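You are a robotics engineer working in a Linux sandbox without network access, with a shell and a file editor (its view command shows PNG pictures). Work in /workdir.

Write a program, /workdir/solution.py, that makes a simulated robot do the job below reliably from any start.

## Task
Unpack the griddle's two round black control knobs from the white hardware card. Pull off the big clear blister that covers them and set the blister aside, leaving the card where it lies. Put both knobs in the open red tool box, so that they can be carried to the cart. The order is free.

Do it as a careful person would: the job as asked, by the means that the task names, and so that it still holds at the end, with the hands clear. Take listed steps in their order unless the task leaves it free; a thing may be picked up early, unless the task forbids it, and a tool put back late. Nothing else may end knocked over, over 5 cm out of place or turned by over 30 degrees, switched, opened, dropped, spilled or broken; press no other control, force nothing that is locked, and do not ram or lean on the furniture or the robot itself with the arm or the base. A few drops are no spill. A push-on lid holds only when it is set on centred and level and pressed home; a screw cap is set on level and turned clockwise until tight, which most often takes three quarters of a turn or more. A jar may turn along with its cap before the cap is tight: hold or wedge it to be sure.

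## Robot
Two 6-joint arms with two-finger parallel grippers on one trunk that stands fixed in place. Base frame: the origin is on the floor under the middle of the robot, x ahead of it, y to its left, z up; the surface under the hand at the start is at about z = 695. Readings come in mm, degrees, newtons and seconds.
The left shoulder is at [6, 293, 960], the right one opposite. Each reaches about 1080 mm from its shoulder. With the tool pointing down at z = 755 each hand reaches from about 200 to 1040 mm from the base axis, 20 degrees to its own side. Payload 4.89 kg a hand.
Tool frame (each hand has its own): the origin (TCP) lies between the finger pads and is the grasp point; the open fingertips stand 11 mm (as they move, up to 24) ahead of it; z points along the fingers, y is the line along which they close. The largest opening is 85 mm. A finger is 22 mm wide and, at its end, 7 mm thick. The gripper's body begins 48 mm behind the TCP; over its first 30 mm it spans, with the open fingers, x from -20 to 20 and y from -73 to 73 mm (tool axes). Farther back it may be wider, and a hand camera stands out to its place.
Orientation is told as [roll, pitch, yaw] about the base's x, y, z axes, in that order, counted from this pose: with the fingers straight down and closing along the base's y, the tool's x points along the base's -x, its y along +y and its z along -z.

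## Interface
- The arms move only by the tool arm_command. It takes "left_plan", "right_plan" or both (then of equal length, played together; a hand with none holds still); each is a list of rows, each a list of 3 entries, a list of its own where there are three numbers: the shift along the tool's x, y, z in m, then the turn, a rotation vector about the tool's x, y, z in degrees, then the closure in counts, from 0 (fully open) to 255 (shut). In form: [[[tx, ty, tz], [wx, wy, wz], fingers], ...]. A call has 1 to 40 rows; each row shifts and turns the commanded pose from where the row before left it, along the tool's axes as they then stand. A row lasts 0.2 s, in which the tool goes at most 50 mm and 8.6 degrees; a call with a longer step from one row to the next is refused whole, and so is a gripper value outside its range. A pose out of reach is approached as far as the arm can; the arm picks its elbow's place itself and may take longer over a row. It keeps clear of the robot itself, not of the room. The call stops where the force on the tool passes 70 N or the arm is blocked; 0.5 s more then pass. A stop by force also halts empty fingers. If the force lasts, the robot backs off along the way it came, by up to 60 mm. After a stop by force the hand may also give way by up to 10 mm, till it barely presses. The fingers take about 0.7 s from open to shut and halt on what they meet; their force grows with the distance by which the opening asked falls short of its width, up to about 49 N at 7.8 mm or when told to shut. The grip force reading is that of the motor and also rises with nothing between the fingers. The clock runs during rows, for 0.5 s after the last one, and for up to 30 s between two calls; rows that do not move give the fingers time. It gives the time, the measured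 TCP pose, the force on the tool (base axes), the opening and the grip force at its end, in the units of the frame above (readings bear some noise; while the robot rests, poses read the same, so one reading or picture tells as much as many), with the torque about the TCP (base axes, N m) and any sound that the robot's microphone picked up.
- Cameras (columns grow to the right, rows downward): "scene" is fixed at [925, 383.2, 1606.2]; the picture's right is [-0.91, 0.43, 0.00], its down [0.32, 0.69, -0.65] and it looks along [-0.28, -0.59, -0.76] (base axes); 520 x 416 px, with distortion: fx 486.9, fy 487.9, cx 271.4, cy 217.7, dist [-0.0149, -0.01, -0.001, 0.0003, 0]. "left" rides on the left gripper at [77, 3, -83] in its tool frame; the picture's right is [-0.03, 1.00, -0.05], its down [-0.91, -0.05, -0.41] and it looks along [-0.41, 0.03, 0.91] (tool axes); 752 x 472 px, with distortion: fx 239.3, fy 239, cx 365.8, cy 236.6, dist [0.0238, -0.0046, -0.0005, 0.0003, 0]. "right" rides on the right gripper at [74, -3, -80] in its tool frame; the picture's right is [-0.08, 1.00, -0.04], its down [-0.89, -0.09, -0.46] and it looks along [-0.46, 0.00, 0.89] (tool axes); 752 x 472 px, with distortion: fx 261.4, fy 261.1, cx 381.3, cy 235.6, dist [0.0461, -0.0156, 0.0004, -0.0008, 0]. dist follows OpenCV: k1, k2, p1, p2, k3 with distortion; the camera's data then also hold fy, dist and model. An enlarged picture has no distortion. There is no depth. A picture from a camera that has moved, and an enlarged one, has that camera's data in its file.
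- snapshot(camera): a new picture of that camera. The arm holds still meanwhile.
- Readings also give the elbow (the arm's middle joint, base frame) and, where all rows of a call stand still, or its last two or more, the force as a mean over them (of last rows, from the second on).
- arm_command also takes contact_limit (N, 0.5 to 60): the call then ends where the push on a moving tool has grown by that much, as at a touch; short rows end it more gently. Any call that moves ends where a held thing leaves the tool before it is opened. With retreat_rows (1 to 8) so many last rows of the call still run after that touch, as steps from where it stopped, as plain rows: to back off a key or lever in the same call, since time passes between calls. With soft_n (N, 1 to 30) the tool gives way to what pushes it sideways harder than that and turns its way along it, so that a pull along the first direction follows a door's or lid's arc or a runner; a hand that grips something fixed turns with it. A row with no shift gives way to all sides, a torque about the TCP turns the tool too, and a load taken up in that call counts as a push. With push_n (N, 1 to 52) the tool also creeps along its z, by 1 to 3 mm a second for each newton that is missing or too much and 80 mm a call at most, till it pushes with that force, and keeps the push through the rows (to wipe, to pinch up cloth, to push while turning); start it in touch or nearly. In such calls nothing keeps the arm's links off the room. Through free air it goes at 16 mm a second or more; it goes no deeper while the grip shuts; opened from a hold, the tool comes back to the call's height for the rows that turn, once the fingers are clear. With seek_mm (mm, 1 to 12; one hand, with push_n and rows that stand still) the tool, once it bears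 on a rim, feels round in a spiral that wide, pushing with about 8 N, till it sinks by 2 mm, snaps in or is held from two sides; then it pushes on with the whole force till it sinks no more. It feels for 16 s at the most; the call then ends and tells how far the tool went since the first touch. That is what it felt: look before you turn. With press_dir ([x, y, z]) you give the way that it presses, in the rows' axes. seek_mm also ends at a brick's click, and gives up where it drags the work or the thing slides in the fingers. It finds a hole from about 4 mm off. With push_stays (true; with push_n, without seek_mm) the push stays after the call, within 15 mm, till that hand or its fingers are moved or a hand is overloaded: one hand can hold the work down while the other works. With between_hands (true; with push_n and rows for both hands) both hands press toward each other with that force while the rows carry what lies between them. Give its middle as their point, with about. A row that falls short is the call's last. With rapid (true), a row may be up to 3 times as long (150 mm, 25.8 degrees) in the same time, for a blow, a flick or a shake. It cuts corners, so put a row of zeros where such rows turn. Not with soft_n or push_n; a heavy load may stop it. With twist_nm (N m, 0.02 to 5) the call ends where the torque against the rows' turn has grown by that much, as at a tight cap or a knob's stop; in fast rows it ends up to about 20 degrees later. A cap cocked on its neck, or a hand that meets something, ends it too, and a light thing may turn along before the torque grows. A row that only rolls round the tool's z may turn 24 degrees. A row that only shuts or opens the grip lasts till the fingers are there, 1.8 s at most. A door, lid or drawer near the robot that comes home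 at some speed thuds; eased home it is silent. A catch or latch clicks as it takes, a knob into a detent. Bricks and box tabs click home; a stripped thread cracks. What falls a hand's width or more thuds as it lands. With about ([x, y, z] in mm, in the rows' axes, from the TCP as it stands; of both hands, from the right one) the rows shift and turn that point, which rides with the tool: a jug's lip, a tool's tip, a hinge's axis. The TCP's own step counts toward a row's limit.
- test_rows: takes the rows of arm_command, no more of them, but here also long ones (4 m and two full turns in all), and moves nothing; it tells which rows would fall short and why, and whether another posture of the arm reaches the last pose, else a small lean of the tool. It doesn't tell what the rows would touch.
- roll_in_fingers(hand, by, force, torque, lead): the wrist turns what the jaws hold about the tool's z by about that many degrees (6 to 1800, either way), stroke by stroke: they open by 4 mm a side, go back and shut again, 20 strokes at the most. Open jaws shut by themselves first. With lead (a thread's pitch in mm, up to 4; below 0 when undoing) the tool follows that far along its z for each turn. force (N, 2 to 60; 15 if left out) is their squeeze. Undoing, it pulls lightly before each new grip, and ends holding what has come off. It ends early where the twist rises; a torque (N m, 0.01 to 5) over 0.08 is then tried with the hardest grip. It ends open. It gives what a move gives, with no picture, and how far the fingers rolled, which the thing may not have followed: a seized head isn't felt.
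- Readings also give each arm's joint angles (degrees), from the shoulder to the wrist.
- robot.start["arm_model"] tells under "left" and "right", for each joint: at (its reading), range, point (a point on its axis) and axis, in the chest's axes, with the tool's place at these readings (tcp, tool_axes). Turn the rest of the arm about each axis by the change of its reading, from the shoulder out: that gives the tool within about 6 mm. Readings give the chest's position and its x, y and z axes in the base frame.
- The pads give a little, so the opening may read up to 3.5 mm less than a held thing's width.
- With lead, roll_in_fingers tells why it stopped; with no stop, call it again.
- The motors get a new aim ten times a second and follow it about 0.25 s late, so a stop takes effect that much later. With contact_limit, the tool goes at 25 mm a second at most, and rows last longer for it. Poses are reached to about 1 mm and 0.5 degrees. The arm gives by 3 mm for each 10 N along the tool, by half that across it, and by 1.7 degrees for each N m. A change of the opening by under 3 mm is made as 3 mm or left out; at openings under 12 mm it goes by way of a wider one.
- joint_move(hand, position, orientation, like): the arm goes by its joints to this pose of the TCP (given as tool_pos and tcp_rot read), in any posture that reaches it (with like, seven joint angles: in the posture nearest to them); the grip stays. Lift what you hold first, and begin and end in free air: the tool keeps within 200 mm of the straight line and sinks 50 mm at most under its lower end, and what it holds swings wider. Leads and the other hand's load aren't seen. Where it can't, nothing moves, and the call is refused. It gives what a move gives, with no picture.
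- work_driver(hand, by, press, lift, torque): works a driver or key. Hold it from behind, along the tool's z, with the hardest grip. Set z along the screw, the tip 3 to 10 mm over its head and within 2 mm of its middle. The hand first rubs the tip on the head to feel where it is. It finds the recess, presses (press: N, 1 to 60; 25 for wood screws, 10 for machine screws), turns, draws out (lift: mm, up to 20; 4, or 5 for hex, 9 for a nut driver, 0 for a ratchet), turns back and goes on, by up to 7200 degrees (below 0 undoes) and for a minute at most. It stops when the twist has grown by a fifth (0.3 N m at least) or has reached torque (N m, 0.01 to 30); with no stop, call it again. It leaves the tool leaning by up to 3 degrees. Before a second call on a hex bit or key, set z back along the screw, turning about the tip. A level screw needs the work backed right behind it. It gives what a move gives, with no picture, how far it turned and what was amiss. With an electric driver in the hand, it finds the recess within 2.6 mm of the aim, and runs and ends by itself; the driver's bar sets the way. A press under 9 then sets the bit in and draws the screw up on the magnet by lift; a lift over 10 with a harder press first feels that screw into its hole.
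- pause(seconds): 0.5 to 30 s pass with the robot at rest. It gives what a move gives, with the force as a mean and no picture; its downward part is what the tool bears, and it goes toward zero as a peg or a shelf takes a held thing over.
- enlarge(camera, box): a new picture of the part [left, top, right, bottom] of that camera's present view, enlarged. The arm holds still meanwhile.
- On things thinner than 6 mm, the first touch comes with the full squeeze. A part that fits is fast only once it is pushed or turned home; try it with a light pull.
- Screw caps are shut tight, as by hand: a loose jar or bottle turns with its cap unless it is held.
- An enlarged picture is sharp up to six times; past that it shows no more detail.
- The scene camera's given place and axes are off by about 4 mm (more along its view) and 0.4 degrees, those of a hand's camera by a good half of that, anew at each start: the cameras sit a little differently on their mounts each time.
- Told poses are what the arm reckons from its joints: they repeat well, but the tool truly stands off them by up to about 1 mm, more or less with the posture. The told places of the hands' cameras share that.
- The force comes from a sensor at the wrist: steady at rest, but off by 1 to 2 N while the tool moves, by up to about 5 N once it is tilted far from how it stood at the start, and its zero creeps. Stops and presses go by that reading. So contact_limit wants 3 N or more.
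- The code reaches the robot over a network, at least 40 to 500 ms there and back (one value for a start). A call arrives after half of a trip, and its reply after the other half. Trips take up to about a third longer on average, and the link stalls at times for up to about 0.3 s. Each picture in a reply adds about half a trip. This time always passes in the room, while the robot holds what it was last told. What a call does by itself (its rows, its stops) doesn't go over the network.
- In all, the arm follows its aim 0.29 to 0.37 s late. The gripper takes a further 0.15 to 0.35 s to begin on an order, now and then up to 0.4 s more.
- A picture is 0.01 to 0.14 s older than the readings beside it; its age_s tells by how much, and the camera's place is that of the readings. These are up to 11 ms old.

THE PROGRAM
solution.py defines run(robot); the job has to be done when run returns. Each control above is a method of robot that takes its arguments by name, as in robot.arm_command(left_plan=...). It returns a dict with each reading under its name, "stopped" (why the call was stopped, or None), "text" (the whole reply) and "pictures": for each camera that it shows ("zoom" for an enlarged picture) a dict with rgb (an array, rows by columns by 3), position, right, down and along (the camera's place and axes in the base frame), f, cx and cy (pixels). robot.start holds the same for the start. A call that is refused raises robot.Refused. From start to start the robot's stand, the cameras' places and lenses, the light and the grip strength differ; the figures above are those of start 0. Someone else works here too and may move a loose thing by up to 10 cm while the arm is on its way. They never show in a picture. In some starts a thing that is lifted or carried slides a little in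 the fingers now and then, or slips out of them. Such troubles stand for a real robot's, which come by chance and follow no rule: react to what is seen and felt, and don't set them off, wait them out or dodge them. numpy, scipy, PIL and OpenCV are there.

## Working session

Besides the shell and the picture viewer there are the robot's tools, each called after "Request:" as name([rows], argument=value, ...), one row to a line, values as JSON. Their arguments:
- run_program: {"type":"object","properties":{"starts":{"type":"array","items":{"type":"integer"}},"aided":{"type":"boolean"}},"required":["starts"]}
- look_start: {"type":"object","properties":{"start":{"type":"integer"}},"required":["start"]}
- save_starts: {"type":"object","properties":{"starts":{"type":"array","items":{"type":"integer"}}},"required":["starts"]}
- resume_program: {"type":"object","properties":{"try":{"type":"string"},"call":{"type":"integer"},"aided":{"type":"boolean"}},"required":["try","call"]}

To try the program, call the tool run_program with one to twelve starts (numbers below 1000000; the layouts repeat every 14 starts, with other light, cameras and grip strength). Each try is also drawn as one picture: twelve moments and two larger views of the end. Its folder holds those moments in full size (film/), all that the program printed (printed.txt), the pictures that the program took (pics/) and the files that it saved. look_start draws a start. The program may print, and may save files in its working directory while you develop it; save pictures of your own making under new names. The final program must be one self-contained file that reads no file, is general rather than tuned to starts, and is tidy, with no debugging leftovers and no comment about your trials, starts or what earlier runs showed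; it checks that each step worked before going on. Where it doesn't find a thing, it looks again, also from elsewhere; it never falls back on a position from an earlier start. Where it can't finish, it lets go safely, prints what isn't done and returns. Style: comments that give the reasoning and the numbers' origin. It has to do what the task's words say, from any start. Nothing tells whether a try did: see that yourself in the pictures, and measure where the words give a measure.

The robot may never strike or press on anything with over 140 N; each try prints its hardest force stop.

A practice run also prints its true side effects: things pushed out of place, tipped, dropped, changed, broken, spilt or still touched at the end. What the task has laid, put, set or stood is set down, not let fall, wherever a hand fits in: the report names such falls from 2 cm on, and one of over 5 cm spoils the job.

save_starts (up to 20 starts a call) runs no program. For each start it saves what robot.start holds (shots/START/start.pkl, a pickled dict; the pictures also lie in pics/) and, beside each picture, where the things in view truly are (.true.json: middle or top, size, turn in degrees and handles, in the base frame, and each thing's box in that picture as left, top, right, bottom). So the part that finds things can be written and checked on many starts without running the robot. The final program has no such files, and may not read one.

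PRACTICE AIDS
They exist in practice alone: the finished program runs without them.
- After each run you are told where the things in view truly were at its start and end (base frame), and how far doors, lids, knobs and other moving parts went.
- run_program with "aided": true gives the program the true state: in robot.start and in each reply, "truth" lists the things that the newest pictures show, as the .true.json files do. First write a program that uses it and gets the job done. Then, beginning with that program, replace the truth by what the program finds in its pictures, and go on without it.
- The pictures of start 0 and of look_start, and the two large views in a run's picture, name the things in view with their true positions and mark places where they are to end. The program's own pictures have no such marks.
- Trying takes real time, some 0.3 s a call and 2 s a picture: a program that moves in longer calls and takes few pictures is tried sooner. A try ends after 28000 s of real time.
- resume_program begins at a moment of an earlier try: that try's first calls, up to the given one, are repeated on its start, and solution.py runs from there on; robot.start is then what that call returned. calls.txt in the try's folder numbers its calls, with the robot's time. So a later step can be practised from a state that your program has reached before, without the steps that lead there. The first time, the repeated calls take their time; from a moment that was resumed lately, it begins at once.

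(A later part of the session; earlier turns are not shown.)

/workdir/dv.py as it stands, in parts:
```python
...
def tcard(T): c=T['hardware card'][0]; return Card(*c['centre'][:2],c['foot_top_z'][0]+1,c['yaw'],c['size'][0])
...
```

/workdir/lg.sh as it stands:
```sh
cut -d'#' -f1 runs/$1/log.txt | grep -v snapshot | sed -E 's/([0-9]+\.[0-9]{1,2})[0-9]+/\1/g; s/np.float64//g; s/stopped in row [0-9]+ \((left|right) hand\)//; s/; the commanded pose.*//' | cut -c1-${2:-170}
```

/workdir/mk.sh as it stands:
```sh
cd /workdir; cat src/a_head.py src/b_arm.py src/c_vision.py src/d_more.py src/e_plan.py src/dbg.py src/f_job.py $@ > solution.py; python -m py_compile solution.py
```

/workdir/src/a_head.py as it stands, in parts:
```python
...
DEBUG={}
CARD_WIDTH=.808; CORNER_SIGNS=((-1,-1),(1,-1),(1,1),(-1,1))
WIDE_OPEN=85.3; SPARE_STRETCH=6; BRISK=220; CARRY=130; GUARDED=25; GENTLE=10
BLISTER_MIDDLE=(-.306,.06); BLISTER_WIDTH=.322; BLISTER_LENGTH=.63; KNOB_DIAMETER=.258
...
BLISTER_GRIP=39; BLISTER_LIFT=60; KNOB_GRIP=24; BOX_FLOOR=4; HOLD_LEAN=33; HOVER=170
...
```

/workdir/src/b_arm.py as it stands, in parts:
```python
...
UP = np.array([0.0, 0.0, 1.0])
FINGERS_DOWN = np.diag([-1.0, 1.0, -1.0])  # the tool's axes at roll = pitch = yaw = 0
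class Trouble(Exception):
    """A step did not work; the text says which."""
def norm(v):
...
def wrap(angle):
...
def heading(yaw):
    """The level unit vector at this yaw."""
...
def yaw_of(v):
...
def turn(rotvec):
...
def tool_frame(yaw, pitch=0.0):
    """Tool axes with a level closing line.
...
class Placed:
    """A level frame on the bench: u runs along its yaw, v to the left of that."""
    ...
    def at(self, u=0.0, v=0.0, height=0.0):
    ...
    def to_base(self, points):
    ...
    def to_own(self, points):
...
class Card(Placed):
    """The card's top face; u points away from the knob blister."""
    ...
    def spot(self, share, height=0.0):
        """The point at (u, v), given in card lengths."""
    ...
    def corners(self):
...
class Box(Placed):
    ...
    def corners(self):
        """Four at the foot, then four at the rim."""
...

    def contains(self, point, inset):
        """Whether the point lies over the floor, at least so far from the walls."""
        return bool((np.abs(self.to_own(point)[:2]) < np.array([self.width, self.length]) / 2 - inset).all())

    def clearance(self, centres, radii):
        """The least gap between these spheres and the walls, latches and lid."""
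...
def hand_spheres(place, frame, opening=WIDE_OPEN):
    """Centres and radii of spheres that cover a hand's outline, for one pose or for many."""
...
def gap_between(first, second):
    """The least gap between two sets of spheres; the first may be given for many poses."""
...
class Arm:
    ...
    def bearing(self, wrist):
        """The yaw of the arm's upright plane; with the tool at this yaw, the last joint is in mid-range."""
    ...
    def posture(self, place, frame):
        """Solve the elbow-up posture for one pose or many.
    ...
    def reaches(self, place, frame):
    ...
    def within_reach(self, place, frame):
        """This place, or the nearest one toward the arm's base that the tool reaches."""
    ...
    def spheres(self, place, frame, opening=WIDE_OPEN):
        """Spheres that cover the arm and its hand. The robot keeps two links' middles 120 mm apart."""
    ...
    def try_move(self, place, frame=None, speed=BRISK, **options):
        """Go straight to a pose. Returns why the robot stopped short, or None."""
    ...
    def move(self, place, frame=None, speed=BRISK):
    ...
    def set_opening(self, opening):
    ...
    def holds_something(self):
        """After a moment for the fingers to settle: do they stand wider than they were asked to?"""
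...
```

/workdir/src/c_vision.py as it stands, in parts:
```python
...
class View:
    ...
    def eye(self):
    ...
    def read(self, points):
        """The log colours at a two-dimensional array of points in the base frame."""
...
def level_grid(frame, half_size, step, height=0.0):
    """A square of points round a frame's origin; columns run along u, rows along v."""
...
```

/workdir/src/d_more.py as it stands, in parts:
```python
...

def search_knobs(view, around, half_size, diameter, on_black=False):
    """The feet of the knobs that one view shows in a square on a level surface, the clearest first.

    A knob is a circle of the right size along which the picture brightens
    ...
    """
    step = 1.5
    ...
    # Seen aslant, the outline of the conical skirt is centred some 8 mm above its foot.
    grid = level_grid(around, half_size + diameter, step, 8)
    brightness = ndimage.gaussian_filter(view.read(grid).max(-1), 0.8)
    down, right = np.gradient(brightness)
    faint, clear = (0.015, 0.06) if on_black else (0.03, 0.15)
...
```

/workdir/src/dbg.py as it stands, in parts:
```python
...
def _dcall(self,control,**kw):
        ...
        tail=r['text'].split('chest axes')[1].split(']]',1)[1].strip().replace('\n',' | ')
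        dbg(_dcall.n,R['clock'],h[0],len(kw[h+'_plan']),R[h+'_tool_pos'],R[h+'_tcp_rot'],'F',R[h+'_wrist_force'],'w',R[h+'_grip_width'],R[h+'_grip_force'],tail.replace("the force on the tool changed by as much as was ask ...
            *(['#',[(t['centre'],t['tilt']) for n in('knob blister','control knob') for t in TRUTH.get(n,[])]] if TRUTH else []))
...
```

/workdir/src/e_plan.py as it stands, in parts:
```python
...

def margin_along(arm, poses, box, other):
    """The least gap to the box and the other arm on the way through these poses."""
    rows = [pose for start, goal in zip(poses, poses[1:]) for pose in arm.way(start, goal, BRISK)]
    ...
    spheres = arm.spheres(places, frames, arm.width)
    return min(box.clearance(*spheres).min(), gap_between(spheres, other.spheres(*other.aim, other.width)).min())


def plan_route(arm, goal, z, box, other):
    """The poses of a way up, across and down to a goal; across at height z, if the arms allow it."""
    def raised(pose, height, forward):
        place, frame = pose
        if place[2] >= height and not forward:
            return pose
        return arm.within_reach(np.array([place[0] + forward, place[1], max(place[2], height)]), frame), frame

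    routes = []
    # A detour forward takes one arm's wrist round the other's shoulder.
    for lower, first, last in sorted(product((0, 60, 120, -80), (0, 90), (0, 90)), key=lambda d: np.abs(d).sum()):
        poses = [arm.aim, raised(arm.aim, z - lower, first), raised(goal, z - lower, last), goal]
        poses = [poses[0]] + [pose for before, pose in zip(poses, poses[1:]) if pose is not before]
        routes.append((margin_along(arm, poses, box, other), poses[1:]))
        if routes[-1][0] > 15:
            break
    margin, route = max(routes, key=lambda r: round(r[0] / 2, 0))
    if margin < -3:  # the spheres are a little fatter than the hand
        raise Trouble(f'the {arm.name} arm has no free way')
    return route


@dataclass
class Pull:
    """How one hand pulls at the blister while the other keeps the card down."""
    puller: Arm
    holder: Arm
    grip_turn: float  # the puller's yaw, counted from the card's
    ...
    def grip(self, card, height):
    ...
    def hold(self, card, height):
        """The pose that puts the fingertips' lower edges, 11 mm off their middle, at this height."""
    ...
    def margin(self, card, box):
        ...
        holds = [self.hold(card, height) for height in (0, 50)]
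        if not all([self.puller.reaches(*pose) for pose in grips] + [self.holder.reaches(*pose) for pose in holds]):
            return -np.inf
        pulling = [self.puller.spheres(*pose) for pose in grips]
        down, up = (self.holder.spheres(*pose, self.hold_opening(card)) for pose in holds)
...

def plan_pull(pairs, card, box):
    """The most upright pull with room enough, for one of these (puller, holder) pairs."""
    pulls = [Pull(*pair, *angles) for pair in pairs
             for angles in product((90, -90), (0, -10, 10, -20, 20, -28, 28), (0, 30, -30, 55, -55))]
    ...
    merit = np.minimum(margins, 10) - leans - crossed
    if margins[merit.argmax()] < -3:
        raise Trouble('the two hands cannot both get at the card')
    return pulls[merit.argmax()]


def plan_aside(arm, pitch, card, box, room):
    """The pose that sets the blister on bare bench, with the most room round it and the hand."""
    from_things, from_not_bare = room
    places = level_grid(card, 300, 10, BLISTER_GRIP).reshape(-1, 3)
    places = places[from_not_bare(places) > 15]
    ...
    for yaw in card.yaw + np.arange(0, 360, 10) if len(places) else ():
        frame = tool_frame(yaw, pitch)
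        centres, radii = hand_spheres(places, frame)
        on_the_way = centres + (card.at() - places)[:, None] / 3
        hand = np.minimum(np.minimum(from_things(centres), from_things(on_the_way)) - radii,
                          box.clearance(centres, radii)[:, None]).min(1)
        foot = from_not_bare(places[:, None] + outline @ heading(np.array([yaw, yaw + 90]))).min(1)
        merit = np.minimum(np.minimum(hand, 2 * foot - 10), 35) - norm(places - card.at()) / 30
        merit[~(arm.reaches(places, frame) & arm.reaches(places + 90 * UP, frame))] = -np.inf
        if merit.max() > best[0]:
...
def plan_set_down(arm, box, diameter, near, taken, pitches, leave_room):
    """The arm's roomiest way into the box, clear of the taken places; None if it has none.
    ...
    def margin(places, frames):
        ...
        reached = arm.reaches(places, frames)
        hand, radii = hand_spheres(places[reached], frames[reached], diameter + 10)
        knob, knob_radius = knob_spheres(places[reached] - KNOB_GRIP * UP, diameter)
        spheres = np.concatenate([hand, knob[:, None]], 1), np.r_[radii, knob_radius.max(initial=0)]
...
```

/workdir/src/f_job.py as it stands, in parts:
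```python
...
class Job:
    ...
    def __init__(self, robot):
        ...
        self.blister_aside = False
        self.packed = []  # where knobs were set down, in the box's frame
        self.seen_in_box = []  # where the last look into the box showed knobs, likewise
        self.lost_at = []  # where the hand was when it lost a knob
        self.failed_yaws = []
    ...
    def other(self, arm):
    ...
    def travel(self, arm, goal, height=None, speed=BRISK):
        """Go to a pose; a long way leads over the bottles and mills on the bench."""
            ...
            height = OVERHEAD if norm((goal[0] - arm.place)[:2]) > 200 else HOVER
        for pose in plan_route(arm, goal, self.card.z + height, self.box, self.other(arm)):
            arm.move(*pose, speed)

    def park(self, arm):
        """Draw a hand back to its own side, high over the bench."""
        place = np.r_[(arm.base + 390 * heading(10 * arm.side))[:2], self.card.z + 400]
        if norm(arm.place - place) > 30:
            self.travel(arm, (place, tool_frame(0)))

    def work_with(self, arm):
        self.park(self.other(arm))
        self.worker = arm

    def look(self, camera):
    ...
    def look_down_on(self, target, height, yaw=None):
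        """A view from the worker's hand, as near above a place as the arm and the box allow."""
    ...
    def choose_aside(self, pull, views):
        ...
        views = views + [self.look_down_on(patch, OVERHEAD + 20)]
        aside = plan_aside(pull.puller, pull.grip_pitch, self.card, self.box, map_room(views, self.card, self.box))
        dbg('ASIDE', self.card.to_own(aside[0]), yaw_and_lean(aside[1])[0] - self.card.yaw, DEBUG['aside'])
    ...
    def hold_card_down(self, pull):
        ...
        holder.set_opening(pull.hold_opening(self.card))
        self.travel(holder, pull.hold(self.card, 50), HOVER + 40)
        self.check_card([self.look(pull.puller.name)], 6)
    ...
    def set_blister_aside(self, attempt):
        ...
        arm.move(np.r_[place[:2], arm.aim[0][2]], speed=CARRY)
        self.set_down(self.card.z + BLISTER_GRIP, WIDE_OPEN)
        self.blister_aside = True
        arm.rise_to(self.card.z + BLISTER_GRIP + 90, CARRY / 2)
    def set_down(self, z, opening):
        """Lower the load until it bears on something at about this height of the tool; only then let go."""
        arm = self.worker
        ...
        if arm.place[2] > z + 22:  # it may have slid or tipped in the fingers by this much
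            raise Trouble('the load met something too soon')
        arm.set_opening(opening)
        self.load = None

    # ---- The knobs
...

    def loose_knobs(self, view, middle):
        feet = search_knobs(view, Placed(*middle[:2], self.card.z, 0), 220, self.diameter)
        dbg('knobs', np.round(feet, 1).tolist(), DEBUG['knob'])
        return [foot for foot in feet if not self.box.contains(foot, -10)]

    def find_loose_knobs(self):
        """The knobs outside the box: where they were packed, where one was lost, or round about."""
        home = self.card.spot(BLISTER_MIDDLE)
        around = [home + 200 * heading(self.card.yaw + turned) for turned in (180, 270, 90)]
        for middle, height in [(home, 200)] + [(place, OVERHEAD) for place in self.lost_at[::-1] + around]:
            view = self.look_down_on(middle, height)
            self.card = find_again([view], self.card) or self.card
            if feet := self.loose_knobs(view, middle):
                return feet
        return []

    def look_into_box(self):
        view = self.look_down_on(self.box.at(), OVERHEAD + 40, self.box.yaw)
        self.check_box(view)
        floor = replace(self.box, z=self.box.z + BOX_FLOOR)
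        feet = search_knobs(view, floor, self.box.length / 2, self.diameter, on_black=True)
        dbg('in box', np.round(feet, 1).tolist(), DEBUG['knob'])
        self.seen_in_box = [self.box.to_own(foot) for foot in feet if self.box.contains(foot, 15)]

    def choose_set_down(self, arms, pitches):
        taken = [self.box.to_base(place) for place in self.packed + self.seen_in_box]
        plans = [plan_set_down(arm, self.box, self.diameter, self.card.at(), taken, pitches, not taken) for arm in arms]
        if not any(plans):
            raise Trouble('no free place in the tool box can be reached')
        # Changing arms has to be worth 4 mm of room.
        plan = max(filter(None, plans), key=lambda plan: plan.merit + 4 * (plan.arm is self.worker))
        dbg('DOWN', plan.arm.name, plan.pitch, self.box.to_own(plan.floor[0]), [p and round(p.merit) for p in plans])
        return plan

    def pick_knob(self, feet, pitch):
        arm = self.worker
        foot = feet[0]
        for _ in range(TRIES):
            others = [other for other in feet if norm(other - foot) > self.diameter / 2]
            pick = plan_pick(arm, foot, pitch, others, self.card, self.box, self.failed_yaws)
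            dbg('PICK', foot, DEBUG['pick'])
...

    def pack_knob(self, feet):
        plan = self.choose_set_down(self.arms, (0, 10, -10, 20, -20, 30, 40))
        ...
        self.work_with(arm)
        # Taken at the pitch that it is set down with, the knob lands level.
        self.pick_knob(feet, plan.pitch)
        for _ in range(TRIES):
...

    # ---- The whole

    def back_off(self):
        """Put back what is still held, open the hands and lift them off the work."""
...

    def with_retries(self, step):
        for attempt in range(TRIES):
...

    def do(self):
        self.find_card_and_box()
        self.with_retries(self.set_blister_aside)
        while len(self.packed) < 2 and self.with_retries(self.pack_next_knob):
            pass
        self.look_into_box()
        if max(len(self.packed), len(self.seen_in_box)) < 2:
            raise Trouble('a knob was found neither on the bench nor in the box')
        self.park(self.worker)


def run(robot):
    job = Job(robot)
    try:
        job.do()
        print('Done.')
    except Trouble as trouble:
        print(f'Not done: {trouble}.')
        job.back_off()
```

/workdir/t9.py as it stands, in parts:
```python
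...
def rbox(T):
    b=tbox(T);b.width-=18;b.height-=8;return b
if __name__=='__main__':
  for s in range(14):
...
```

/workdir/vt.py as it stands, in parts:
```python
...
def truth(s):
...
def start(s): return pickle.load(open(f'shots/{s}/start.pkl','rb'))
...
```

View /workdir/runs/008_start2/film.png

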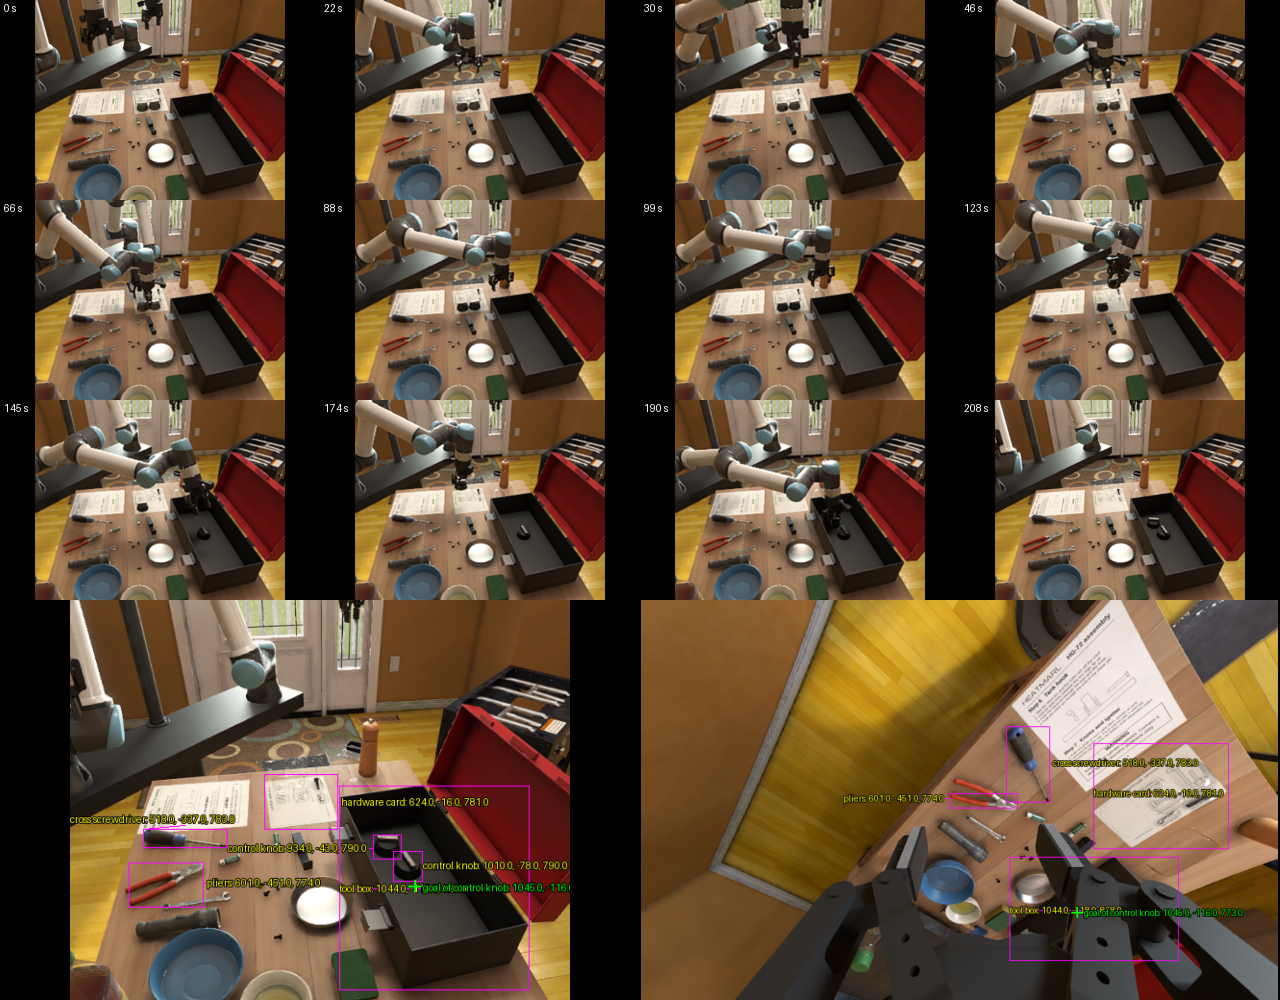

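```bash
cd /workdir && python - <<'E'
s=open('src/e_plan.py').read()
i=s.index('def plan_route');j=s.index('@dataclass\nclass Pull')
s=s[:i]+'''def plan_route(arm, goal, z, box, other):
    """The poses of a way up, across and down to a goal; across at height z, if the arms allow it."""
    def raised(pose, height, forward, inward):
        place, frame = pose
        if place[2] > height - 1 and not (forward or inward):
            return pose
        place = np.array([place[0] + forward, place[1], max(place[2], height)])
        return arm.within_reach(place + inward * heading(yaw_of(arm.base - place)), frame), frame

    # At either end, a detour may have to take the wrist round that of the other arm.
    detours = product((0, 60, 120, -80), (0, 70, -70), (0, 150), (0, 70, -70), (0, 150))
    best = -3, None  # the spheres are a little fatter than the hand
    for lower, *offsets in sorted(detours, key=lambda detour: np.abs(detour).sum()):
        poses = [arm.aim, raised(arm.aim, z - lower, *offsets[:2]), raised(goal, z - lower, *offsets[2:]), goal]
        route = [pose for before, pose in zip(poses, poses[1:]) if pose is not before]
        margin = margin_along(arm, [arm.aim] + route, box, other)
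        if margin > best[0] + 2:
            best = margin, route
        if margin > enough:
            break
    DEBUG['route'] = best[0], lower, offsets
    if best[1] is None:
        raise Trouble(f'the {arm.name} arm has no free way')
    return best[1]


'''.replace("    best = -3, None","    enough = min(15, *[margin_along(arm, [end, end], box, other) - 2 for end in (arm.aim, goal)])\n    best = -6, None")+s[j:]
open('src/e_plan.py','w').write(s)
E
cat > mock.py <<'E'
from dv import *
from t9 import rbox
import collections
LOG=[]
def dbg(*a): LOG.append(a)
exec(open('src/f_job.py').read())
class Rb:
    class Refused(Exception): pass
    def __init__(s,st):
        s.start=dict(st,pictures={});s.P={}
        for h in('left','right'): s.P[h]=[np.array(st[h+'_tool_pos'],float),Rotation.from_euler('xyz',st[h+'_tcp_rot'],degrees=True).as_matrix()@FINGERS_DOWN]
        s.t=0
    def arm_command(s,contact_limit=None,**kw):
        (k,plan),=kw.items();h=k[:-5];P=s.P[h];J=s.job;arm=J.arms[h=='right'];stop=None
        for sh,w,c in plan:
            assert norm(sh)<=.05 and norm(w)<=8.6,(sh,w)
            d=P[1]@np.array(sh)*1000;P[0]=P[0]+d;P[1]=P[1]@turn(w);s.t+=.2
            sp=arm.posture(*P)[0]
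            o=J.other(arm);me=arm.spheres(*P,arm.width);ot=o.spheres(*s.P[o.name],o.width)
            for n,v in(('spare',sp),('box',J.box.clearance(*me)),('gap',gap_between(me,ot))): s.m[n]=min(s.m.get(n,99),round(float(v)))
            if contact_limit and d[2]<0:
                lev=J.card.z+(24 if arm is not J.worker else -99 if not J.load else 28 if J.blister_aside else 39)
                if P[0][2]<lev: stop='touch';break
        w=85.3*(1-c/255)
        if arm is J.worker:
            if c==255: w=55
            elif not J.blister_aside and c>0: w=max(w,.322*J.card.length)
        s.t+=.8
        return {h+'_tool_pos':P[0],h+'_tcp_rot':Rotation.from_matrix(P[1]@FINGERS_DOWN).as_euler('xyz',degrees=True),h+'_grip_width':w,'stopped':stop,'text':''}
DEBUG['aside']=0
class MJ(Job):
    def look(s,c): return None
    def check_card(s,*a): pass
    def check_box(s,*a): return False
    def find_card_and_box(s): pass
    def loose_knobs(s,*a): return [s.card.spot((-.306,v)) for v in(.21,-.09)][::s.order][len(s.packed):]
def fit_outline(v,t,*a,**k): return t,1
def find_again(v,t): return t
def search_knobs(*a,**k): DEBUG['knob']=0;return []
def search_blister(*a,**k): return Placed(*CUR.aside[0],0)
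def map_room(v,card,box):
    def f(m):
        def g(p):
            o=CARD0.to_own(p);c=(np.abs(card.to_own(p)[...,:2])-np.array([1,CARD_WIDTH])*card.length/2).max(-1)
            b=(np.abs(box.to_own(p)[...,:2])-np.array([box.width,box.length])/2).max(-1)
            d=np.minimum(np.minimum(175-o[...,0],o[...,1]+350),np.minimum(np.minimum(o[...,0]+200,130-o[...,1]),b))-6
            return np.maximum(np.minimum(d,c-6) if m else d,0)
        return g
    return f(0),f(1)
if __name__=='__main__':
  A,B,amp=int(sys.argv[1]),int(sys.argv[2]),float(sys.argv[3]);C=collections.Counter()
  for n in range(A,B):
    s=n%14;r=np.random.default_rng(n);st=start(s);T=truth(s);b=rbox(T);c=tcard(T);LOG.clear()
    F=Placed(*(c.at()+amp*r.uniform(-1,1,3)*[30,40,0]),c.yaw+amp*r.uniform(-8,8));F.z=r.uniform(690,810) if amp else c.z
    b.x,b.y,b.z=F.to_base(c.to_own(b.at())+amp*r.uniform(-15,15,3)*[1,1,0]);b.yaw+=F.yaw-c.yaw;c=Card(*astuple(F),c.length);CARD0=replace(c)
    if len(sys.argv)>4:
        th=c if sys.argv[4]=='card' else b;x,y=th.x,th.y
        while 1:
            th.x,th.y=np.array([x,y])+r.uniform(30,100)*heading(r.uniform(0,360))[:2]
            if not any(b.contains(p,-25) for p in c.corners()) and (np.abs(c.to_own(b.corners())[:,:2])-[c.length/2,c.length*.4]).max(1).min()>25 and CARD0.to_own(c.at())[0]<60: break
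    R=Rb(st);R.m={};J=CUR=MJ(R);R.job=J;J.card,J.box=c,b;J.order=r.choice([1,-1]);t=time.time()
    J.with_retries=lambda step:step(0)
    try: J.do();res='ok'
    except Trouble as e: res=str(e)
    C[res]+=1
    pl=[a[1:] for a in LOG if a[0]=='PULL']
    if res!='ok' or not amp or R.m['spare']<1 or R.m['box']<5 or R.m['gap']<3 or pl[0][3]:
        print(n,s,res,R.m,pl,[(a[1][0],int(a[2]),a[4]) for a in LOG if a[0]=='DOWN'],round(R.t),round(time.time()-t,1),flush=True)
  print(C)
E
python mock.py 0 14 0 & python mock.py 14 34 1 > v/o1.txt; wait; cat v/o1.txt
```

```text
0 0 ok {'spare': 6, 'box': 21, 'gap': 12} [('right', 90, 0, 0)] [('r', 10, [-12, 21]), ('r', 0, [None, 21])] 198 2.2
1 1 ok {'spare': 13, 'box': 0, 'gap': 10} [('left', 90, 20, 0)] [('l', 0, [25, None]), ('l', 0, [25, None])] 201 3.5
2 2 ok {'spare': 7, 'box': 15, 'gap': 20} [('right', 90, 0, 0)] [('r', 30, [-4, 19]), ('r', 30, [4, 13])] 200 1.7
3 3 ok {'spare': 8, 'box': 7, 'gap': 26} [('right', 90, 0, 0)] [('r', 20, [None, 17]), ('r', 30, [None, 10])] 202 1.6
4 4 ok {'spare': 8, 'box': 15, 'gap': 23} [('right', 90, 0, 0)] [('l', 10, [20, None]), ('l', -20, [8, None])] 194 1.6
5 5 ok {'spare': 61, 'box': 23, 'gap': 18} [('right', 90, 0, 0)] [('r', 0, [None, 25]), ('r', 0, [None, 25])] 191 2.7
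6 6 ok {'spare': 35, 'box': 0, 'gap': 18} [('left', 90, 0, 0)] [('l', 0, [25, None]), ('l', 0, [25, None])] 190 3.0
7 7 ok {'spare': 11, 'box': 20, 'gap': 18} [('right', 90, 0, 0)] [('r', -10, [17, 23]), ('r', 10, [15, 23])] 193 2.1
8 8 ok {'spare': 7, 'box': 22, 'gap': 24} [('right', -90, 0, 0)] [('l', 0, [21, 8]), ('l', 30, [20, 4])] 195 1.9
9 9 ok {'spare': -1000, 'box': -5, 'gap': 21} [('left', 90, 0, 0)] [('l', 0, [25, None]), ('l', 0, [25, None])] 201 2.9
10 10 ok {'spare': 9, 'box': 18, 'gap': 16} [('right', -90, 0, 0)] [('r', 20, [15, 11]), ('l', 0, [15, 10])] 199 1.8
11 11 ok {'spare': 7, 'box': 19, 'gap': 12} [('right', 90, 0, 0)] [('r', 10, [20, 18]), ('r', 30, [14, 16])] 195 2.0
12 12 ok {'spare': 18, 'box': -28, 'gap': 18} [('left', 90, 0, 0)] [('l', 0, [25, None]), ('l', 0, [25, None])] 191 3.3
13 13 ok {'spare': 14, 'box': -13, 'gap': 17} [('left', 90, 0, 0)] [('l', 0, [25, None]), ('l', 0, [25, None])] 201 3.0
Counter({'ok': 14})
15 1 the right arm has no free way {'spare': 15, 'box': 88, 'gap': 14} [('left', 90, 10, 0)] [] 70 1.0
17 3 ok {'spare': 6, 'box': -27, 'gap': 24} [('right', 90, 0, 0)] [('r', 40, [None, 11]), ('r', 10, [None, 13])] 208 1.7
18 4 ok {'spare': 6, 'box': -39, 'gap': 22} [('right', -90, 0, 0)] [('l', 20, [19, -1]), ('l', 40, [5, None])] 204 1.6
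20 6 ok {'spare': -1000, 'box': 1, 'gap': 16} [('left', 90, 10, 0)] [('l', 0, [25, None]), ('l', 0, [25, None])] 199 2.9
26 12 ok {'spare': 17, 'box': -36, 'gap': 19} [('left', 90, 0, 0)] [('l', 0, [25, None]), ('l', 0, [25, None])] 194 3.4
27 13 ok {'spare': 13, 'box': -10, 'gap': 25} [('left', 90, 0, 0)] [('l', 0, [25, None]), ('l', 0, [25, None])] 190 2.8
29 1 ok {'spare': -1000, 'box': 7, 'gap': 1} [('left', 90, 28, 30)] [('l', 0, [25, None]), ('l', 0, [25, None])] 203 3.4
31 3 ok {'spare': 6, 'box': -8, 'gap': 22} [('right', 90, 0, 0)] [('r', 40, [None, -3]), ('r', 30, [None, -4])] 206 1.6
Counter({'ok': 19, 'the right arm has no free way': 1})
```

```bash
cd /workdir && python - <<'E'
s=open('mock.py').read()
s=s.replace("""ot))): s.m[n]=min(s.m.get(n,99),round(float(v)))""","""ot))):
                if v<min(s.m.get(n,99),5): s.m['@'+n]='/'.join(f.name for f in traceback.extract_stack()[3:-3] if f.name not in('move','try_move'))+str(int(np.argmin([J.box.clearance(me[0][i:i+1],me[1][i:i+1]) for i in range(len(me[1]))])) if n=='box' else '')
                s.m[n]=min(s.m.get(n,99),round(float(v)))""").replace("import collections","import collections,traceback")
s=s.replace("for n in range(A,B):","for n in (range(A,B) if 'ONLY' not in os.environ else eval(os.environ['ONLY'])):").replace("import collections","import os,collections")
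open('mock.py','w').write(s)
E
ONLY=1,3,6,9,12,13 python mock.py 0 14 0 & ONLY=17,18,20,26,29,31 python mock.py 14 34 1 > v/o1.txt; wait; cat v/o1.txt
```

```text
1 1 ok {'spare': 13, 'box': 0, 'gap': 10, '@box': 'pack_next_knob/pack_knob17'} [('left', 90, 20, 0)] [('l', 0, [25, None]), ('l', 0, [25, None])] 201 3.7
3 3 ok {'spare': 8, 'box': 7, 'gap': 26} [('right', 90, 0, 0)] [('r', 20, [None, 17]), ('r', 30, [None, 10])] 202 1.8
6 6 ok {'spare': 35, 'box': 0, 'gap': 18, '@box': 'pack_next_knob/pack_knob17'} [('left', 90, 0, 0)] [('l', 0, [25, None]), ('l', 0, [25, None])] 190 3.4
9 9 ok {'spare': -1000, 'box': -5, 'gap': 21, '@spare': 'set_blister_aside', '@box': 'pack_next_knob/pack_knob17'} [('left', 90, 0, 0)] [('l', 0, [25, None]), ('l', 0, [25, None])] 201 3.0
12 12 ok {'spare': 18, 'box': -28, 'gap': 18, '@box': 'pack_next_knob/pack_knob17'} [('left', 90, 0, 0)] [('l', 0, [25, None]), ('l', 0, [25, None])] 191 3.7
13 13 ok {'spare': 14, 'box': -13, 'gap': 17, '@box': 'pack_next_knob/pack_knob17'} [('left', 90, 0, 0)] [('l', 0, [25, None]), ('l', 0, [25, None])] 201 3.3
Counter({'ok': 6})
17 3 ok {'spare': 6, 'box': -27, 'gap': 24, '@box': 'pack_next_knob/pack_knob/set_down/set_opening18'} [('right', 90, 0, 0)] [('r', 40, [None, 11]), ('r', 10, [None, 13])] 208 1.7
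18 4 ok {'spare': 6, 'box': -39, 'gap': 22, '@box': 'pack_next_knob/pack_knob/set_down/set_opening20'} [('right', -90, 0, 0)] [('l', 20, [19, -1]), ('l', 40, [5, None])] 204 1.8
20 6 ok {'spare': -1000, 'box': 1, 'gap': 16, '@spare': 'set_blister_aside', '@box': 'pack_next_knob/pack_knob17'} [('left', 90, 10, 0)] [('l', 0, [25, None]), ('l', 0, [25, None])] 199 3.4
26 12 ok {'spare': 17, 'box': -36, 'gap': 19, '@box': 'pack_next_knob/pack_knob17'} [('left', 90, 0, 0)] [('l', 0, [25, None]), ('l', 0, [25, None])] 194 3.7
29 1 ok {'spare': -1000, 'box': 7, 'gap': 1, '@gap': 'set_blister_aside/park/travel', '@spare': 'set_blister_aside'} [('left', 90, 28, 30)] [('l', 0, [25, None]), ('l', 0, [25, None])] 203 3.9
31 3 ok {'spare': 6, 'box': -8, 'gap': 22, '@box': 'pack_next_knob/pack_knob/set_down/set_opening19'} [('right', 90, 0, 0)] [('r', 40, [None, -3]), ('r', 30, [None, -4])] 206 1.8
Counter({'ok': 6})
```

```bash
cd /workdir && python - <<'E'
s=open('src/e_plan.py').read()
s=s.replace('''def margin_along(arm, poses, box, other):
    """The least gap to the box and the other arm on the way through these poses."""''','''def parked(arm, bench_z):
    """The pose of a hand that is drawn back to its own side, high over the bench."""
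    return np.r_[(arm.base + 390 * heading(10 * arm.side))[:2], bench_z + 400], tool_frame(0)


def margin_along(arm, poses, box, other):
    """The least gap to the box and the other arm's spheres on the way through these poses."""''')
s=s.replace("gap_between(spheres, other.spheres(*other.aim, other.width))","gap_between(spheres, other)")
s=s.replace('''def plan_route(arm, goal, z, box, other):
    """The poses of a way up, across and down to a goal; across at height z, if the arms allow it."""''','''def plan_route(arm, start, goal, z, box, other):
    """The poses of a way up, across at about height z, and down to a goal, and its margin."""''')
s=s.replace("""    enough = min(15, *[margin_along(arm, [end, end], box, other) - 2 for end in (arm.aim, goal)])
    best = -6, None  # the spheres are a little fatter than the hand
""","""    enough = min(15, *[margin_along(arm, [end, end], box, other) - 2 for end in (start, goal)])
    best = [goal], -np.inf
""")
s=s.replace("poses = [arm.aim, raised(arm.aim,","poses = [start, raised(start,").replace("[arm.aim] + route","[start] + route")
s=s.replace("""        if margin > best[0] + 2:
            best = margin, route
""","""        if margin > best[1] + 2:
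            best = route, margin
""").replace("""    DEBUG['route'] = best[0], lower, offsets
    if best[1] is None:
        raise Trouble(f'the {arm.name} arm has no free way')
    return best[1]
""","""    return best
""")
s=s.replace("""    if margins[merit.argmax()] < -3:
        raise Trouble('the two hands cannot both get at the card')
    return pulls[merit.argmax()]
""","""    for index in np.argsort(-merit, kind='stable')[:8]:
        if margins[index] > -3 and pulls[index].holder_has_way(card, box):
            return pulls[index]
    raise Trouble('the two hands cannot both get at the card')
""")
s=s.replace('''

def plan_pull(''','''
    def holder_has_way(self, card, box):
        """It comes while the puller hovers, and leaves while that holds the blister up."""
        ends = self.hold(card, 50), parked(self.holder, card.z)
        pulling = (self.puller.spheres(*self.grip(card, height)) for height in (BLISTER_GRIP + BLISTER_LIFT, HOVER))
        return all(plan_route(self.holder, *ends, card.z + OVERHEAD, box, spheres)[1] > 0 for spheres in pulling)


def plan_pull(''')
s=s.replace("def plan_aside(arm, pitch, card, box, room):","def plan_aside(pull, card, box, room):").replace("    from_things, from_not_bare = room\n","    arm, (from_things, from_not_bare) = pull.puller, room\n    middle, bearing = card.at(0, 0, BLISTER_GRIP), arm.bearing(card.at())\n")
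s=s.replace("""        frame = tool_frame(yaw, pitch)
        centres, radii = hand_spheres(places, frame)
        on_the_way = centres + (card.at() - places)[:, None] / 3
""","""        frame = tool_frame(yaw, pull.grip_pitch)
        turning = [pull.grip(card, BLISTER_GRIP + BLISTER_LIFT), (middle + BLISTER_LIFT * UP, frame)]
        if margin_along(arm, turning, box, pull.holder.spheres(*parked(pull.holder, card.z))) < 5:
            continue
        centres, radii = hand_spheres(places, frame)
        on_the_way = centres + (middle - places)[:, None] / 3
""")
s=s.replace("""        merit = np.minimum(np.minimum(hand, 2 * foot - 10), 35) - norm(places - card.at()) / 30
""","""        turned = abs(wrap(yaw - bearing) - wrap(card.yaw + pull.grip_turn - bearing))
        merit = np.minimum(np.minimum(hand, 2 * foot - 10), 35) - norm(places - middle) / 30 - turned / 60
""")
s=s.replace("""        hand, radii = hand_spheres(places[reached], frames[reached], diameter + 10)
""","""        hand, radii = arm.spheres(places[reached], frames[reached], diameter + 10)
        hand, radii = hand[:, 15:], radii[15:]  # from the forearm's end on
""")
open('src/e_plan.py','w').write(s)
s=open('src/f_job.py').read()
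s=s.replace("""        for pose in plan_route(arm, goal, self.card.z + height, self.box, self.other(arm)):
""","""        other = self.other(arm)
        route, margin = plan_route(arm, arm.aim, goal, self.card.z + height, self.box,
                                   other.spheres(*other.aim, other.width))
        if margin < -6:  # the spheres are a little fatter than the hand
            raise Trouble(f'the {arm.name} arm has no free way')
        for pose in route:
""")
s=s.replace('''        """Draw a hand back to its own side, high over the bench."""
        place = np.r_[(arm.base + 390 * heading(10 * arm.side))[:2], self.card.z + 400]
        if norm(arm.place - place) > 30:
            self.travel(arm, (place, tool_frame(0)))''','''        pose = parked(arm, self.card.z)
        if norm(arm.place - pose[0]) > 30:
            self.travel(arm, pose, OVERHEAD)''')
s=s.replace("pull.hold(self.card, 50), HOVER + 40)","pull.hold(self.card, 50), OVERHEAD)")
s=s.replace("plan_aside(pull.puller, pull.grip_pitch, self.card","plan_aside(pull, self.card")
s=s.replace("""        # Taken at the pitch that it is set down with, the knob lands level.
        self.pick_knob(feet, plan.pitch)""","""        # Taken at the pitch that it is set down with, the knob lands level. But beyond
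        # 15 degrees the wrist would come down among the things that stand round the card.
        self.pick_knob(feet, np.clip(plan.pitch, -15, 15))""")
open('src/f_job.py','w').write(s)
E
python mock.py 0 14 0 > v/o2.txt & python mock.py 14 54 1 > v/o1.txt; wait; cat v/o2.txt v/o1.txt | tr -d "',"
```

```text
0 0 ok {spare: 6 box: 21 gap: 12} [(right 90 0 0)] [(r 10 [-12 21]) (r 0 [None 21])] 193 3.3
1 1 ok {spare: 13 box: 23 gap: 10} [(left 90 20 0)] [(l 0 [25 None]) (l 0 [25 None])] 194 6.1
2 2 ok {spare: 7 box: 18 gap: 20} [(right 90 0 0)] [(r 30 [-4 13]) (r 30 [-1 14])] 196 2.6
3 3 ok {spare: 11 box: 12 gap: 26} [(right 90 0 0)] [(r 20 [None 10]) (r 30 [None 6])] 194 2.4
4 4 ok {spare: 6 box: 16 gap: 23} [(right 90 0 0)] [(l 30 [13 None]) (l 10 [13 None])] 197 2.4
5 5 ok {spare: 61 box: 23 gap: 15} [(right 90 0 0)] [(r 0 [None 25]) (r 0 [None 25])] 194 4.2
6 6 ok {spare: 35 box: 15 gap: 17} [(left 90 0 0)] [(l 0 [24 None]) (l 10 [23 None])] 199 4.5
7 7 ok {spare: 11 box: 20 gap: 18} [(right 90 0 0)] [(r -10 [13 23]) (r 10 [12 23])] 194 3.0
8 8 ok {spare: 10 box: 20 gap: 24} [(right -90 0 0)] [(l 0 [20 7]) (l 30 [18 4])] 195 2.7
9 9 ok {spare: 13 box: 23 gap: 21} [(left 90 0 0)] [(l 0 [24 None]) (l 10 [23 None])] 195 4.2
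10 10 ok {spare: 9 box: 18 gap: 16} [(right -90 0 0)] [(r 20 [14 11]) (l 0 [15 10])] 196 2.6
11 11 ok {spare: 7 box: 17 gap: 12} [(right 90 0 0)] [(r 10 [14 17]) (r 30 [12 15])] 196 2.9
12 12 ok {spare: 18 box: 21 gap: 18} [(left 90 0 0)] [(l 0 [22 None]) (l 20 [22 None])] 197 4.9
13 13 ok {spare: 14 box: 23 gap: 17} [(left 90 0 0)] [(l 0 [24 None]) (l 10 [23 None])] 197 4.3
Counter({ok: 14})
15 1 ok {spare: 15 box: 23 gap: 7} [(left 90 10 30)] [(l 0 [25 None]) (l 0 [25 None])] 198 8.9
29 1 ok {spare: 71 box: 23 gap: 1 @gap: set_blister_aside/park/travel} [(left 90 28 30)] [(l 0 [25 None]) (l 0 [25 None])] 198 6.2
31 3 no free place in the tool box can be reached {spare: 6 box: 15 gap: 22} [(right 90 0 0)] [(r 20 [None -10])] 148 2.1
40 12 there is no bare bench for the blister {spare: 12 box: 99 gap: -3 @gap: set_blister_aside/study_card_and_box/look_down_on/travel} [(right -90 -28 0)] [] 28 0.3
Counter({ok: 38 no free place in the tool box can be reached: 1 there is no bare bench for the blister: 1})
```

```bash
cd /workdir && python - <<'E'
s=open('src/e_plan.py').read()
s=s.replace("""        if not all([self.puller.reaches(*pose) for pose in grips] + [self.holder.reaches(*pose) for pose in holds]):
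            return -np.inf
""","""        # The puller must also reach the bench beyond the card, where the blister may have to go.
        away = yaw_of(card.at() - self.puller.base)
        beyond = card.at() + 180 * heading(away), tool_frame(away)
        if not (all(self.puller.reaches(*pose) for pose in grips + [beyond])
                and all(self.holder.reaches(*pose) for pose in holds)):
            return -np.inf
""")
open('src/e_plan.py','w').write(s)

s=open('src/b_arm.py').read()
s=s.replace('''    def contains(self, point, inset):
        """Whether the point lies over the floor, at least so far from the walls."""
        return bool((np.abs(self.to_own(point)[:2]) < np.array([self.width, self.length]) / 2 - inset).all())
''','''    def contains(self, points, inset):
        """Whether the points lie over the floor, at least so far from the walls."""
        return (np.abs(self.to_own(points)[..., :2]) < np.array([self.width, self.length]) / 2 - inset).all(-1)
''')
open('src/b_arm.py','w').write(s)

s=open('src/d_more.py').read()
s=s.replace('''def search_knobs(view, around, half_size, diameter, on_black=False):
    """The feet of the knobs that one view shows in a square on a level surface, the clearest first.
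''','''def search_knobs(view, middle, diameter, box=None):
    """The feet of the knobs that one view shows round a point on the bench, or on the floor of a box.
''')
s=s.replace("""    grid = level_grid(around, half_size + diameter, step, 8)
    brightness = ndimage.gaussian_filter(view.read(grid).max(-1), 0.8)
""","""    grid = level_grid(Placed(*middle, 0), 280, step, 8)
    brightness = ndimage.gaussian_filter(view.read(grid).max(-1), 0.8)
    if box:
        at_rim = grid + (view.eye - grid) * (box.z + box.height - grid[0, 0, 2]) / (view.eye[2] - grid[0, 0, 2])
        brightness[~(box.contains(grid, -3) & box.contains(at_rim, 6))] = np.nan
""").replace("on_black","box")
open('src/d_more.py','w').write(s)

s=open('src/f_job.py').read()
i=s.index('    def loose_knobs');j=s.index('    def pick_knob')
s=s[:i]+'''    def loose_knobs(self, view, middle):
        feet = search_knobs(view, np.r_[middle[:2], self.card.z], self.diameter)
        dbg('knobs', np.round(feet, 1).tolist(), DEBUG['knob'])
        return [foot for foot in feet if not self.box.contains(foot, -10)]

    def find_loose_knobs(self):
        """The knobs outside the box: where they were packed, where one was lost, or round about."""
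        home = self.card.spot(BLISTER_MIDDLE)
        elsewhere = self.lost_at[::-1]
        if len(self.in_box) < 2:
            elsewhere += [home + 180 * heading(self.card.yaw + turned) for turned in (180, 270, 90, 0)]
        for middle, height in [(home, 200)] + [(place, OVERHEAD + 40) for place in elsewhere]:
            view = self.look_down_on(middle, height)
            self.card = find_again([view], self.card) or self.card
            feet = self.loose_knobs(view, middle)
            for foot in feet:
                # Something round on top of a jar would seem to lie elsewhere in a second view.
                if self.card.contains(foot) or any(norm(again - foot) < 12 for again in self.loose_knobs(
                        self.look_down_on(foot, OVERHEAD, self.worker.bearing(foot) + 90), foot)):
                    return [foot] + feet
        return []

    def look_into_box(self, view):
        """Note the knobs in the box that the hand did not set down itself."""
        self.check_box(view)
        feet = search_knobs(view, self.box.at(0, 0, BOX_FLOOR), self.diameter, self.box)
        dbg('in box', np.round(feet, 1).tolist(), DEBUG['knob'])
        for place in map(self.box.to_own, feet):
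            if len(self.in_box) < self.set_down_count + len(self.lost_at) and all(
                    norm(place - known) > 0.7 * self.diameter for known in self.in_box):
                self.in_box.append(place)

    def choose_set_down(self, arms, pitches):
        taken = [self.box.to_base(place) for place in self.in_box + self.blocked]
        plans = [plan_set_down(arm, self.box, self.diameter, self.card.at(), taken, pitches, not self.in_box)
                 for arm in arms]
        if not any(plans):
            self.blocked = []
            raise Trouble('no free place in the tool box can be reached')
        # Changing arms has to be worth 4 mm of room.
        plan = max(filter(None, plans), key=lambda plan: plan.merit + 4 * (plan.arm is self.worker))
        dbg('DOWN', plan.arm.name, plan.pitch, self.box.to_own(plan.floor[0]), [p and round(p.merit) for p in plans])
        return plan

'''+s[j:]
i=s.index('    def pack_knob');j=s.index('    # ---- The whole')
s=s[:i]+'''    def lower_into_box(self, plan):
        """Set the knob down and come out again the same way; tell whether the floor was reached."""
        arm, (place, frame) = plan.arm, plan.floor
        last_stretch = place + 0.15 * (plan.entry[0] - place)
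        stopped = arm.try_move(last_stretch, frame, GUARDED, contact_limit=7)
        reached = not stopped and self.set_down(place[2], self.diameter + 10)
        if not stopped:
            arm.move(last_stretch, frame, CARRY / 2)
        arm.move(*plan.entry, CARRY)
        return reached

    def pack_knob(self, feet):
        plan = self.choose_set_down(self.arms, (0, 10, -10, 20, -20, 30, 40))
        arm = plan.arm
        self.work_with(arm)
        # Taken at the pitch that it is set down with, the knob lands level. But beyond
        # 15 degrees the wrist would come down among the things that stand round the card.
        self.pick_knob(feet, np.clip(plan.pitch, -15, 15))
        for _ in range(TRIES):
            self.last_entry = plan.entry
            self.travel(arm, plan.entry, plan.entry[0][2] - self.card.z, CARRY)
            if not self.check_box(self.look(arm.name)):
                foot = self.box.to_own(plan.floor[0] - KNOB_GRIP * UP)
                if self.lower_into_box(plan):
                    self.in_box.append(foot)
                    self.set_down_count += 1
                    return
                if not arm.holds_something():
                    raise Trouble('a knob slipped out of the fingers')
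                self.blocked.append(foot)
            plan = self.choose_set_down([arm], plan.pitch + np.array([0, 12, -12]))
        raise Trouble('the hand did not get down to the floor of the box')

    def pack_knobs(self):
        for _ in range(2 + TRIES):
            try:
                if self.lost_at:
                    if self.last_entry:
                        self.travel(self.worker, self.last_entry)
                        self.look_into_box(self.look(self.worker.name))
                    self.look_into_box(self.look_down_on(self.box.at(), OVERHEAD + 40, self.box.yaw))
                feet = self.find_loose_knobs()
                if not feet:
                    break
                self.pack_knob(feet)
            except Trouble as trouble:
                print(f'Trying again: {trouble}.')
                self.back_off()
            if self.set_down_count == 2:
                return
        if len(self.in_box) < 2:
            raise Trouble(f'only {len(self.in_box)} of the 2 knobs could be got into the tool box')

'''+s[j:]
i=s.index('    def with_retries');j=s.index('def run(robot)')
s=s[:i]+'''    def do(self):
        self.find_card_and_box()
        for attempt in range(TRIES):
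            try:
                self.set_blister_aside(attempt)
            except Trouble as trouble:
                print(f'Trying again: {trouble}.')
                self.back_off()
            if self.blister_aside:
                break
        else:
            raise Trouble('the blister could not be set aside, and the knobs are not in the tool box')
        self.lost_at = []
        self.pack_knobs()
        self.park(self.worker)


'''+s[j:]
s=s.replace("""        self.packed = []  # where knobs were set down, in the box's frame
        self.seen_in_box = []  # where the last look into the box showed knobs, likewise
""","""        self.set_down_count = 0
        self.in_box = []  # where knobs are known to lie, in the box's frame
        self.blocked = []  # where the hand met something above the box's floor, likewise
        self.last_entry = None
""")
s=s.replace('''        self.park(self.other(arm))
        self.worker = arm
''','''        self.park(self.other(arm))
        self.worker, self.last_entry = arm, None
''')
s=s.replace('''"""Lower the load until it bears on something at about this height of the tool; only then let go."""''','''"""Lower the load until it bears on something. Let go if the tool is then at about height z, and tell so."""''')
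s=s.replace("""            raise Trouble('the load met something too soon')
        arm.set_opening(opening)
        self.load = None
""","""            return False
        arm.set_opening(opening)
        self.load = None
        return True
""").replace("""        self.set_down(self.card.z + BLISTER_GRIP, WIDE_OPEN)
""","""        if not self.set_down(self.card.z + BLISTER_GRIP, WIDE_OPEN):
            raise Trouble('something lies where the blister was to go')
""")
open('src/f_job.py','w').write(s)
E
sed -i 's/len(s.packed)/s.set_down_count/; s/    J.with_retries=.*/    def bo(): raise\n    J.back_off=bo/' mock.py; ONLY=40,41,42 python mock.py 0 0 1 | tr -d "',"; sh mk.sh
```

```text
Traceback (most recent call last):
  File "/workdir/mock.py", line 66, in <module>
    try: J.do();res='ok'
         ~~~~^^
  File "<string>", line 387, in do
  File "<string>", line 343, in pack_knobs
  File "<string>", line 243, in find_loose_knobs
AttributeError: 'Card' object has no attribute 'contains'
```

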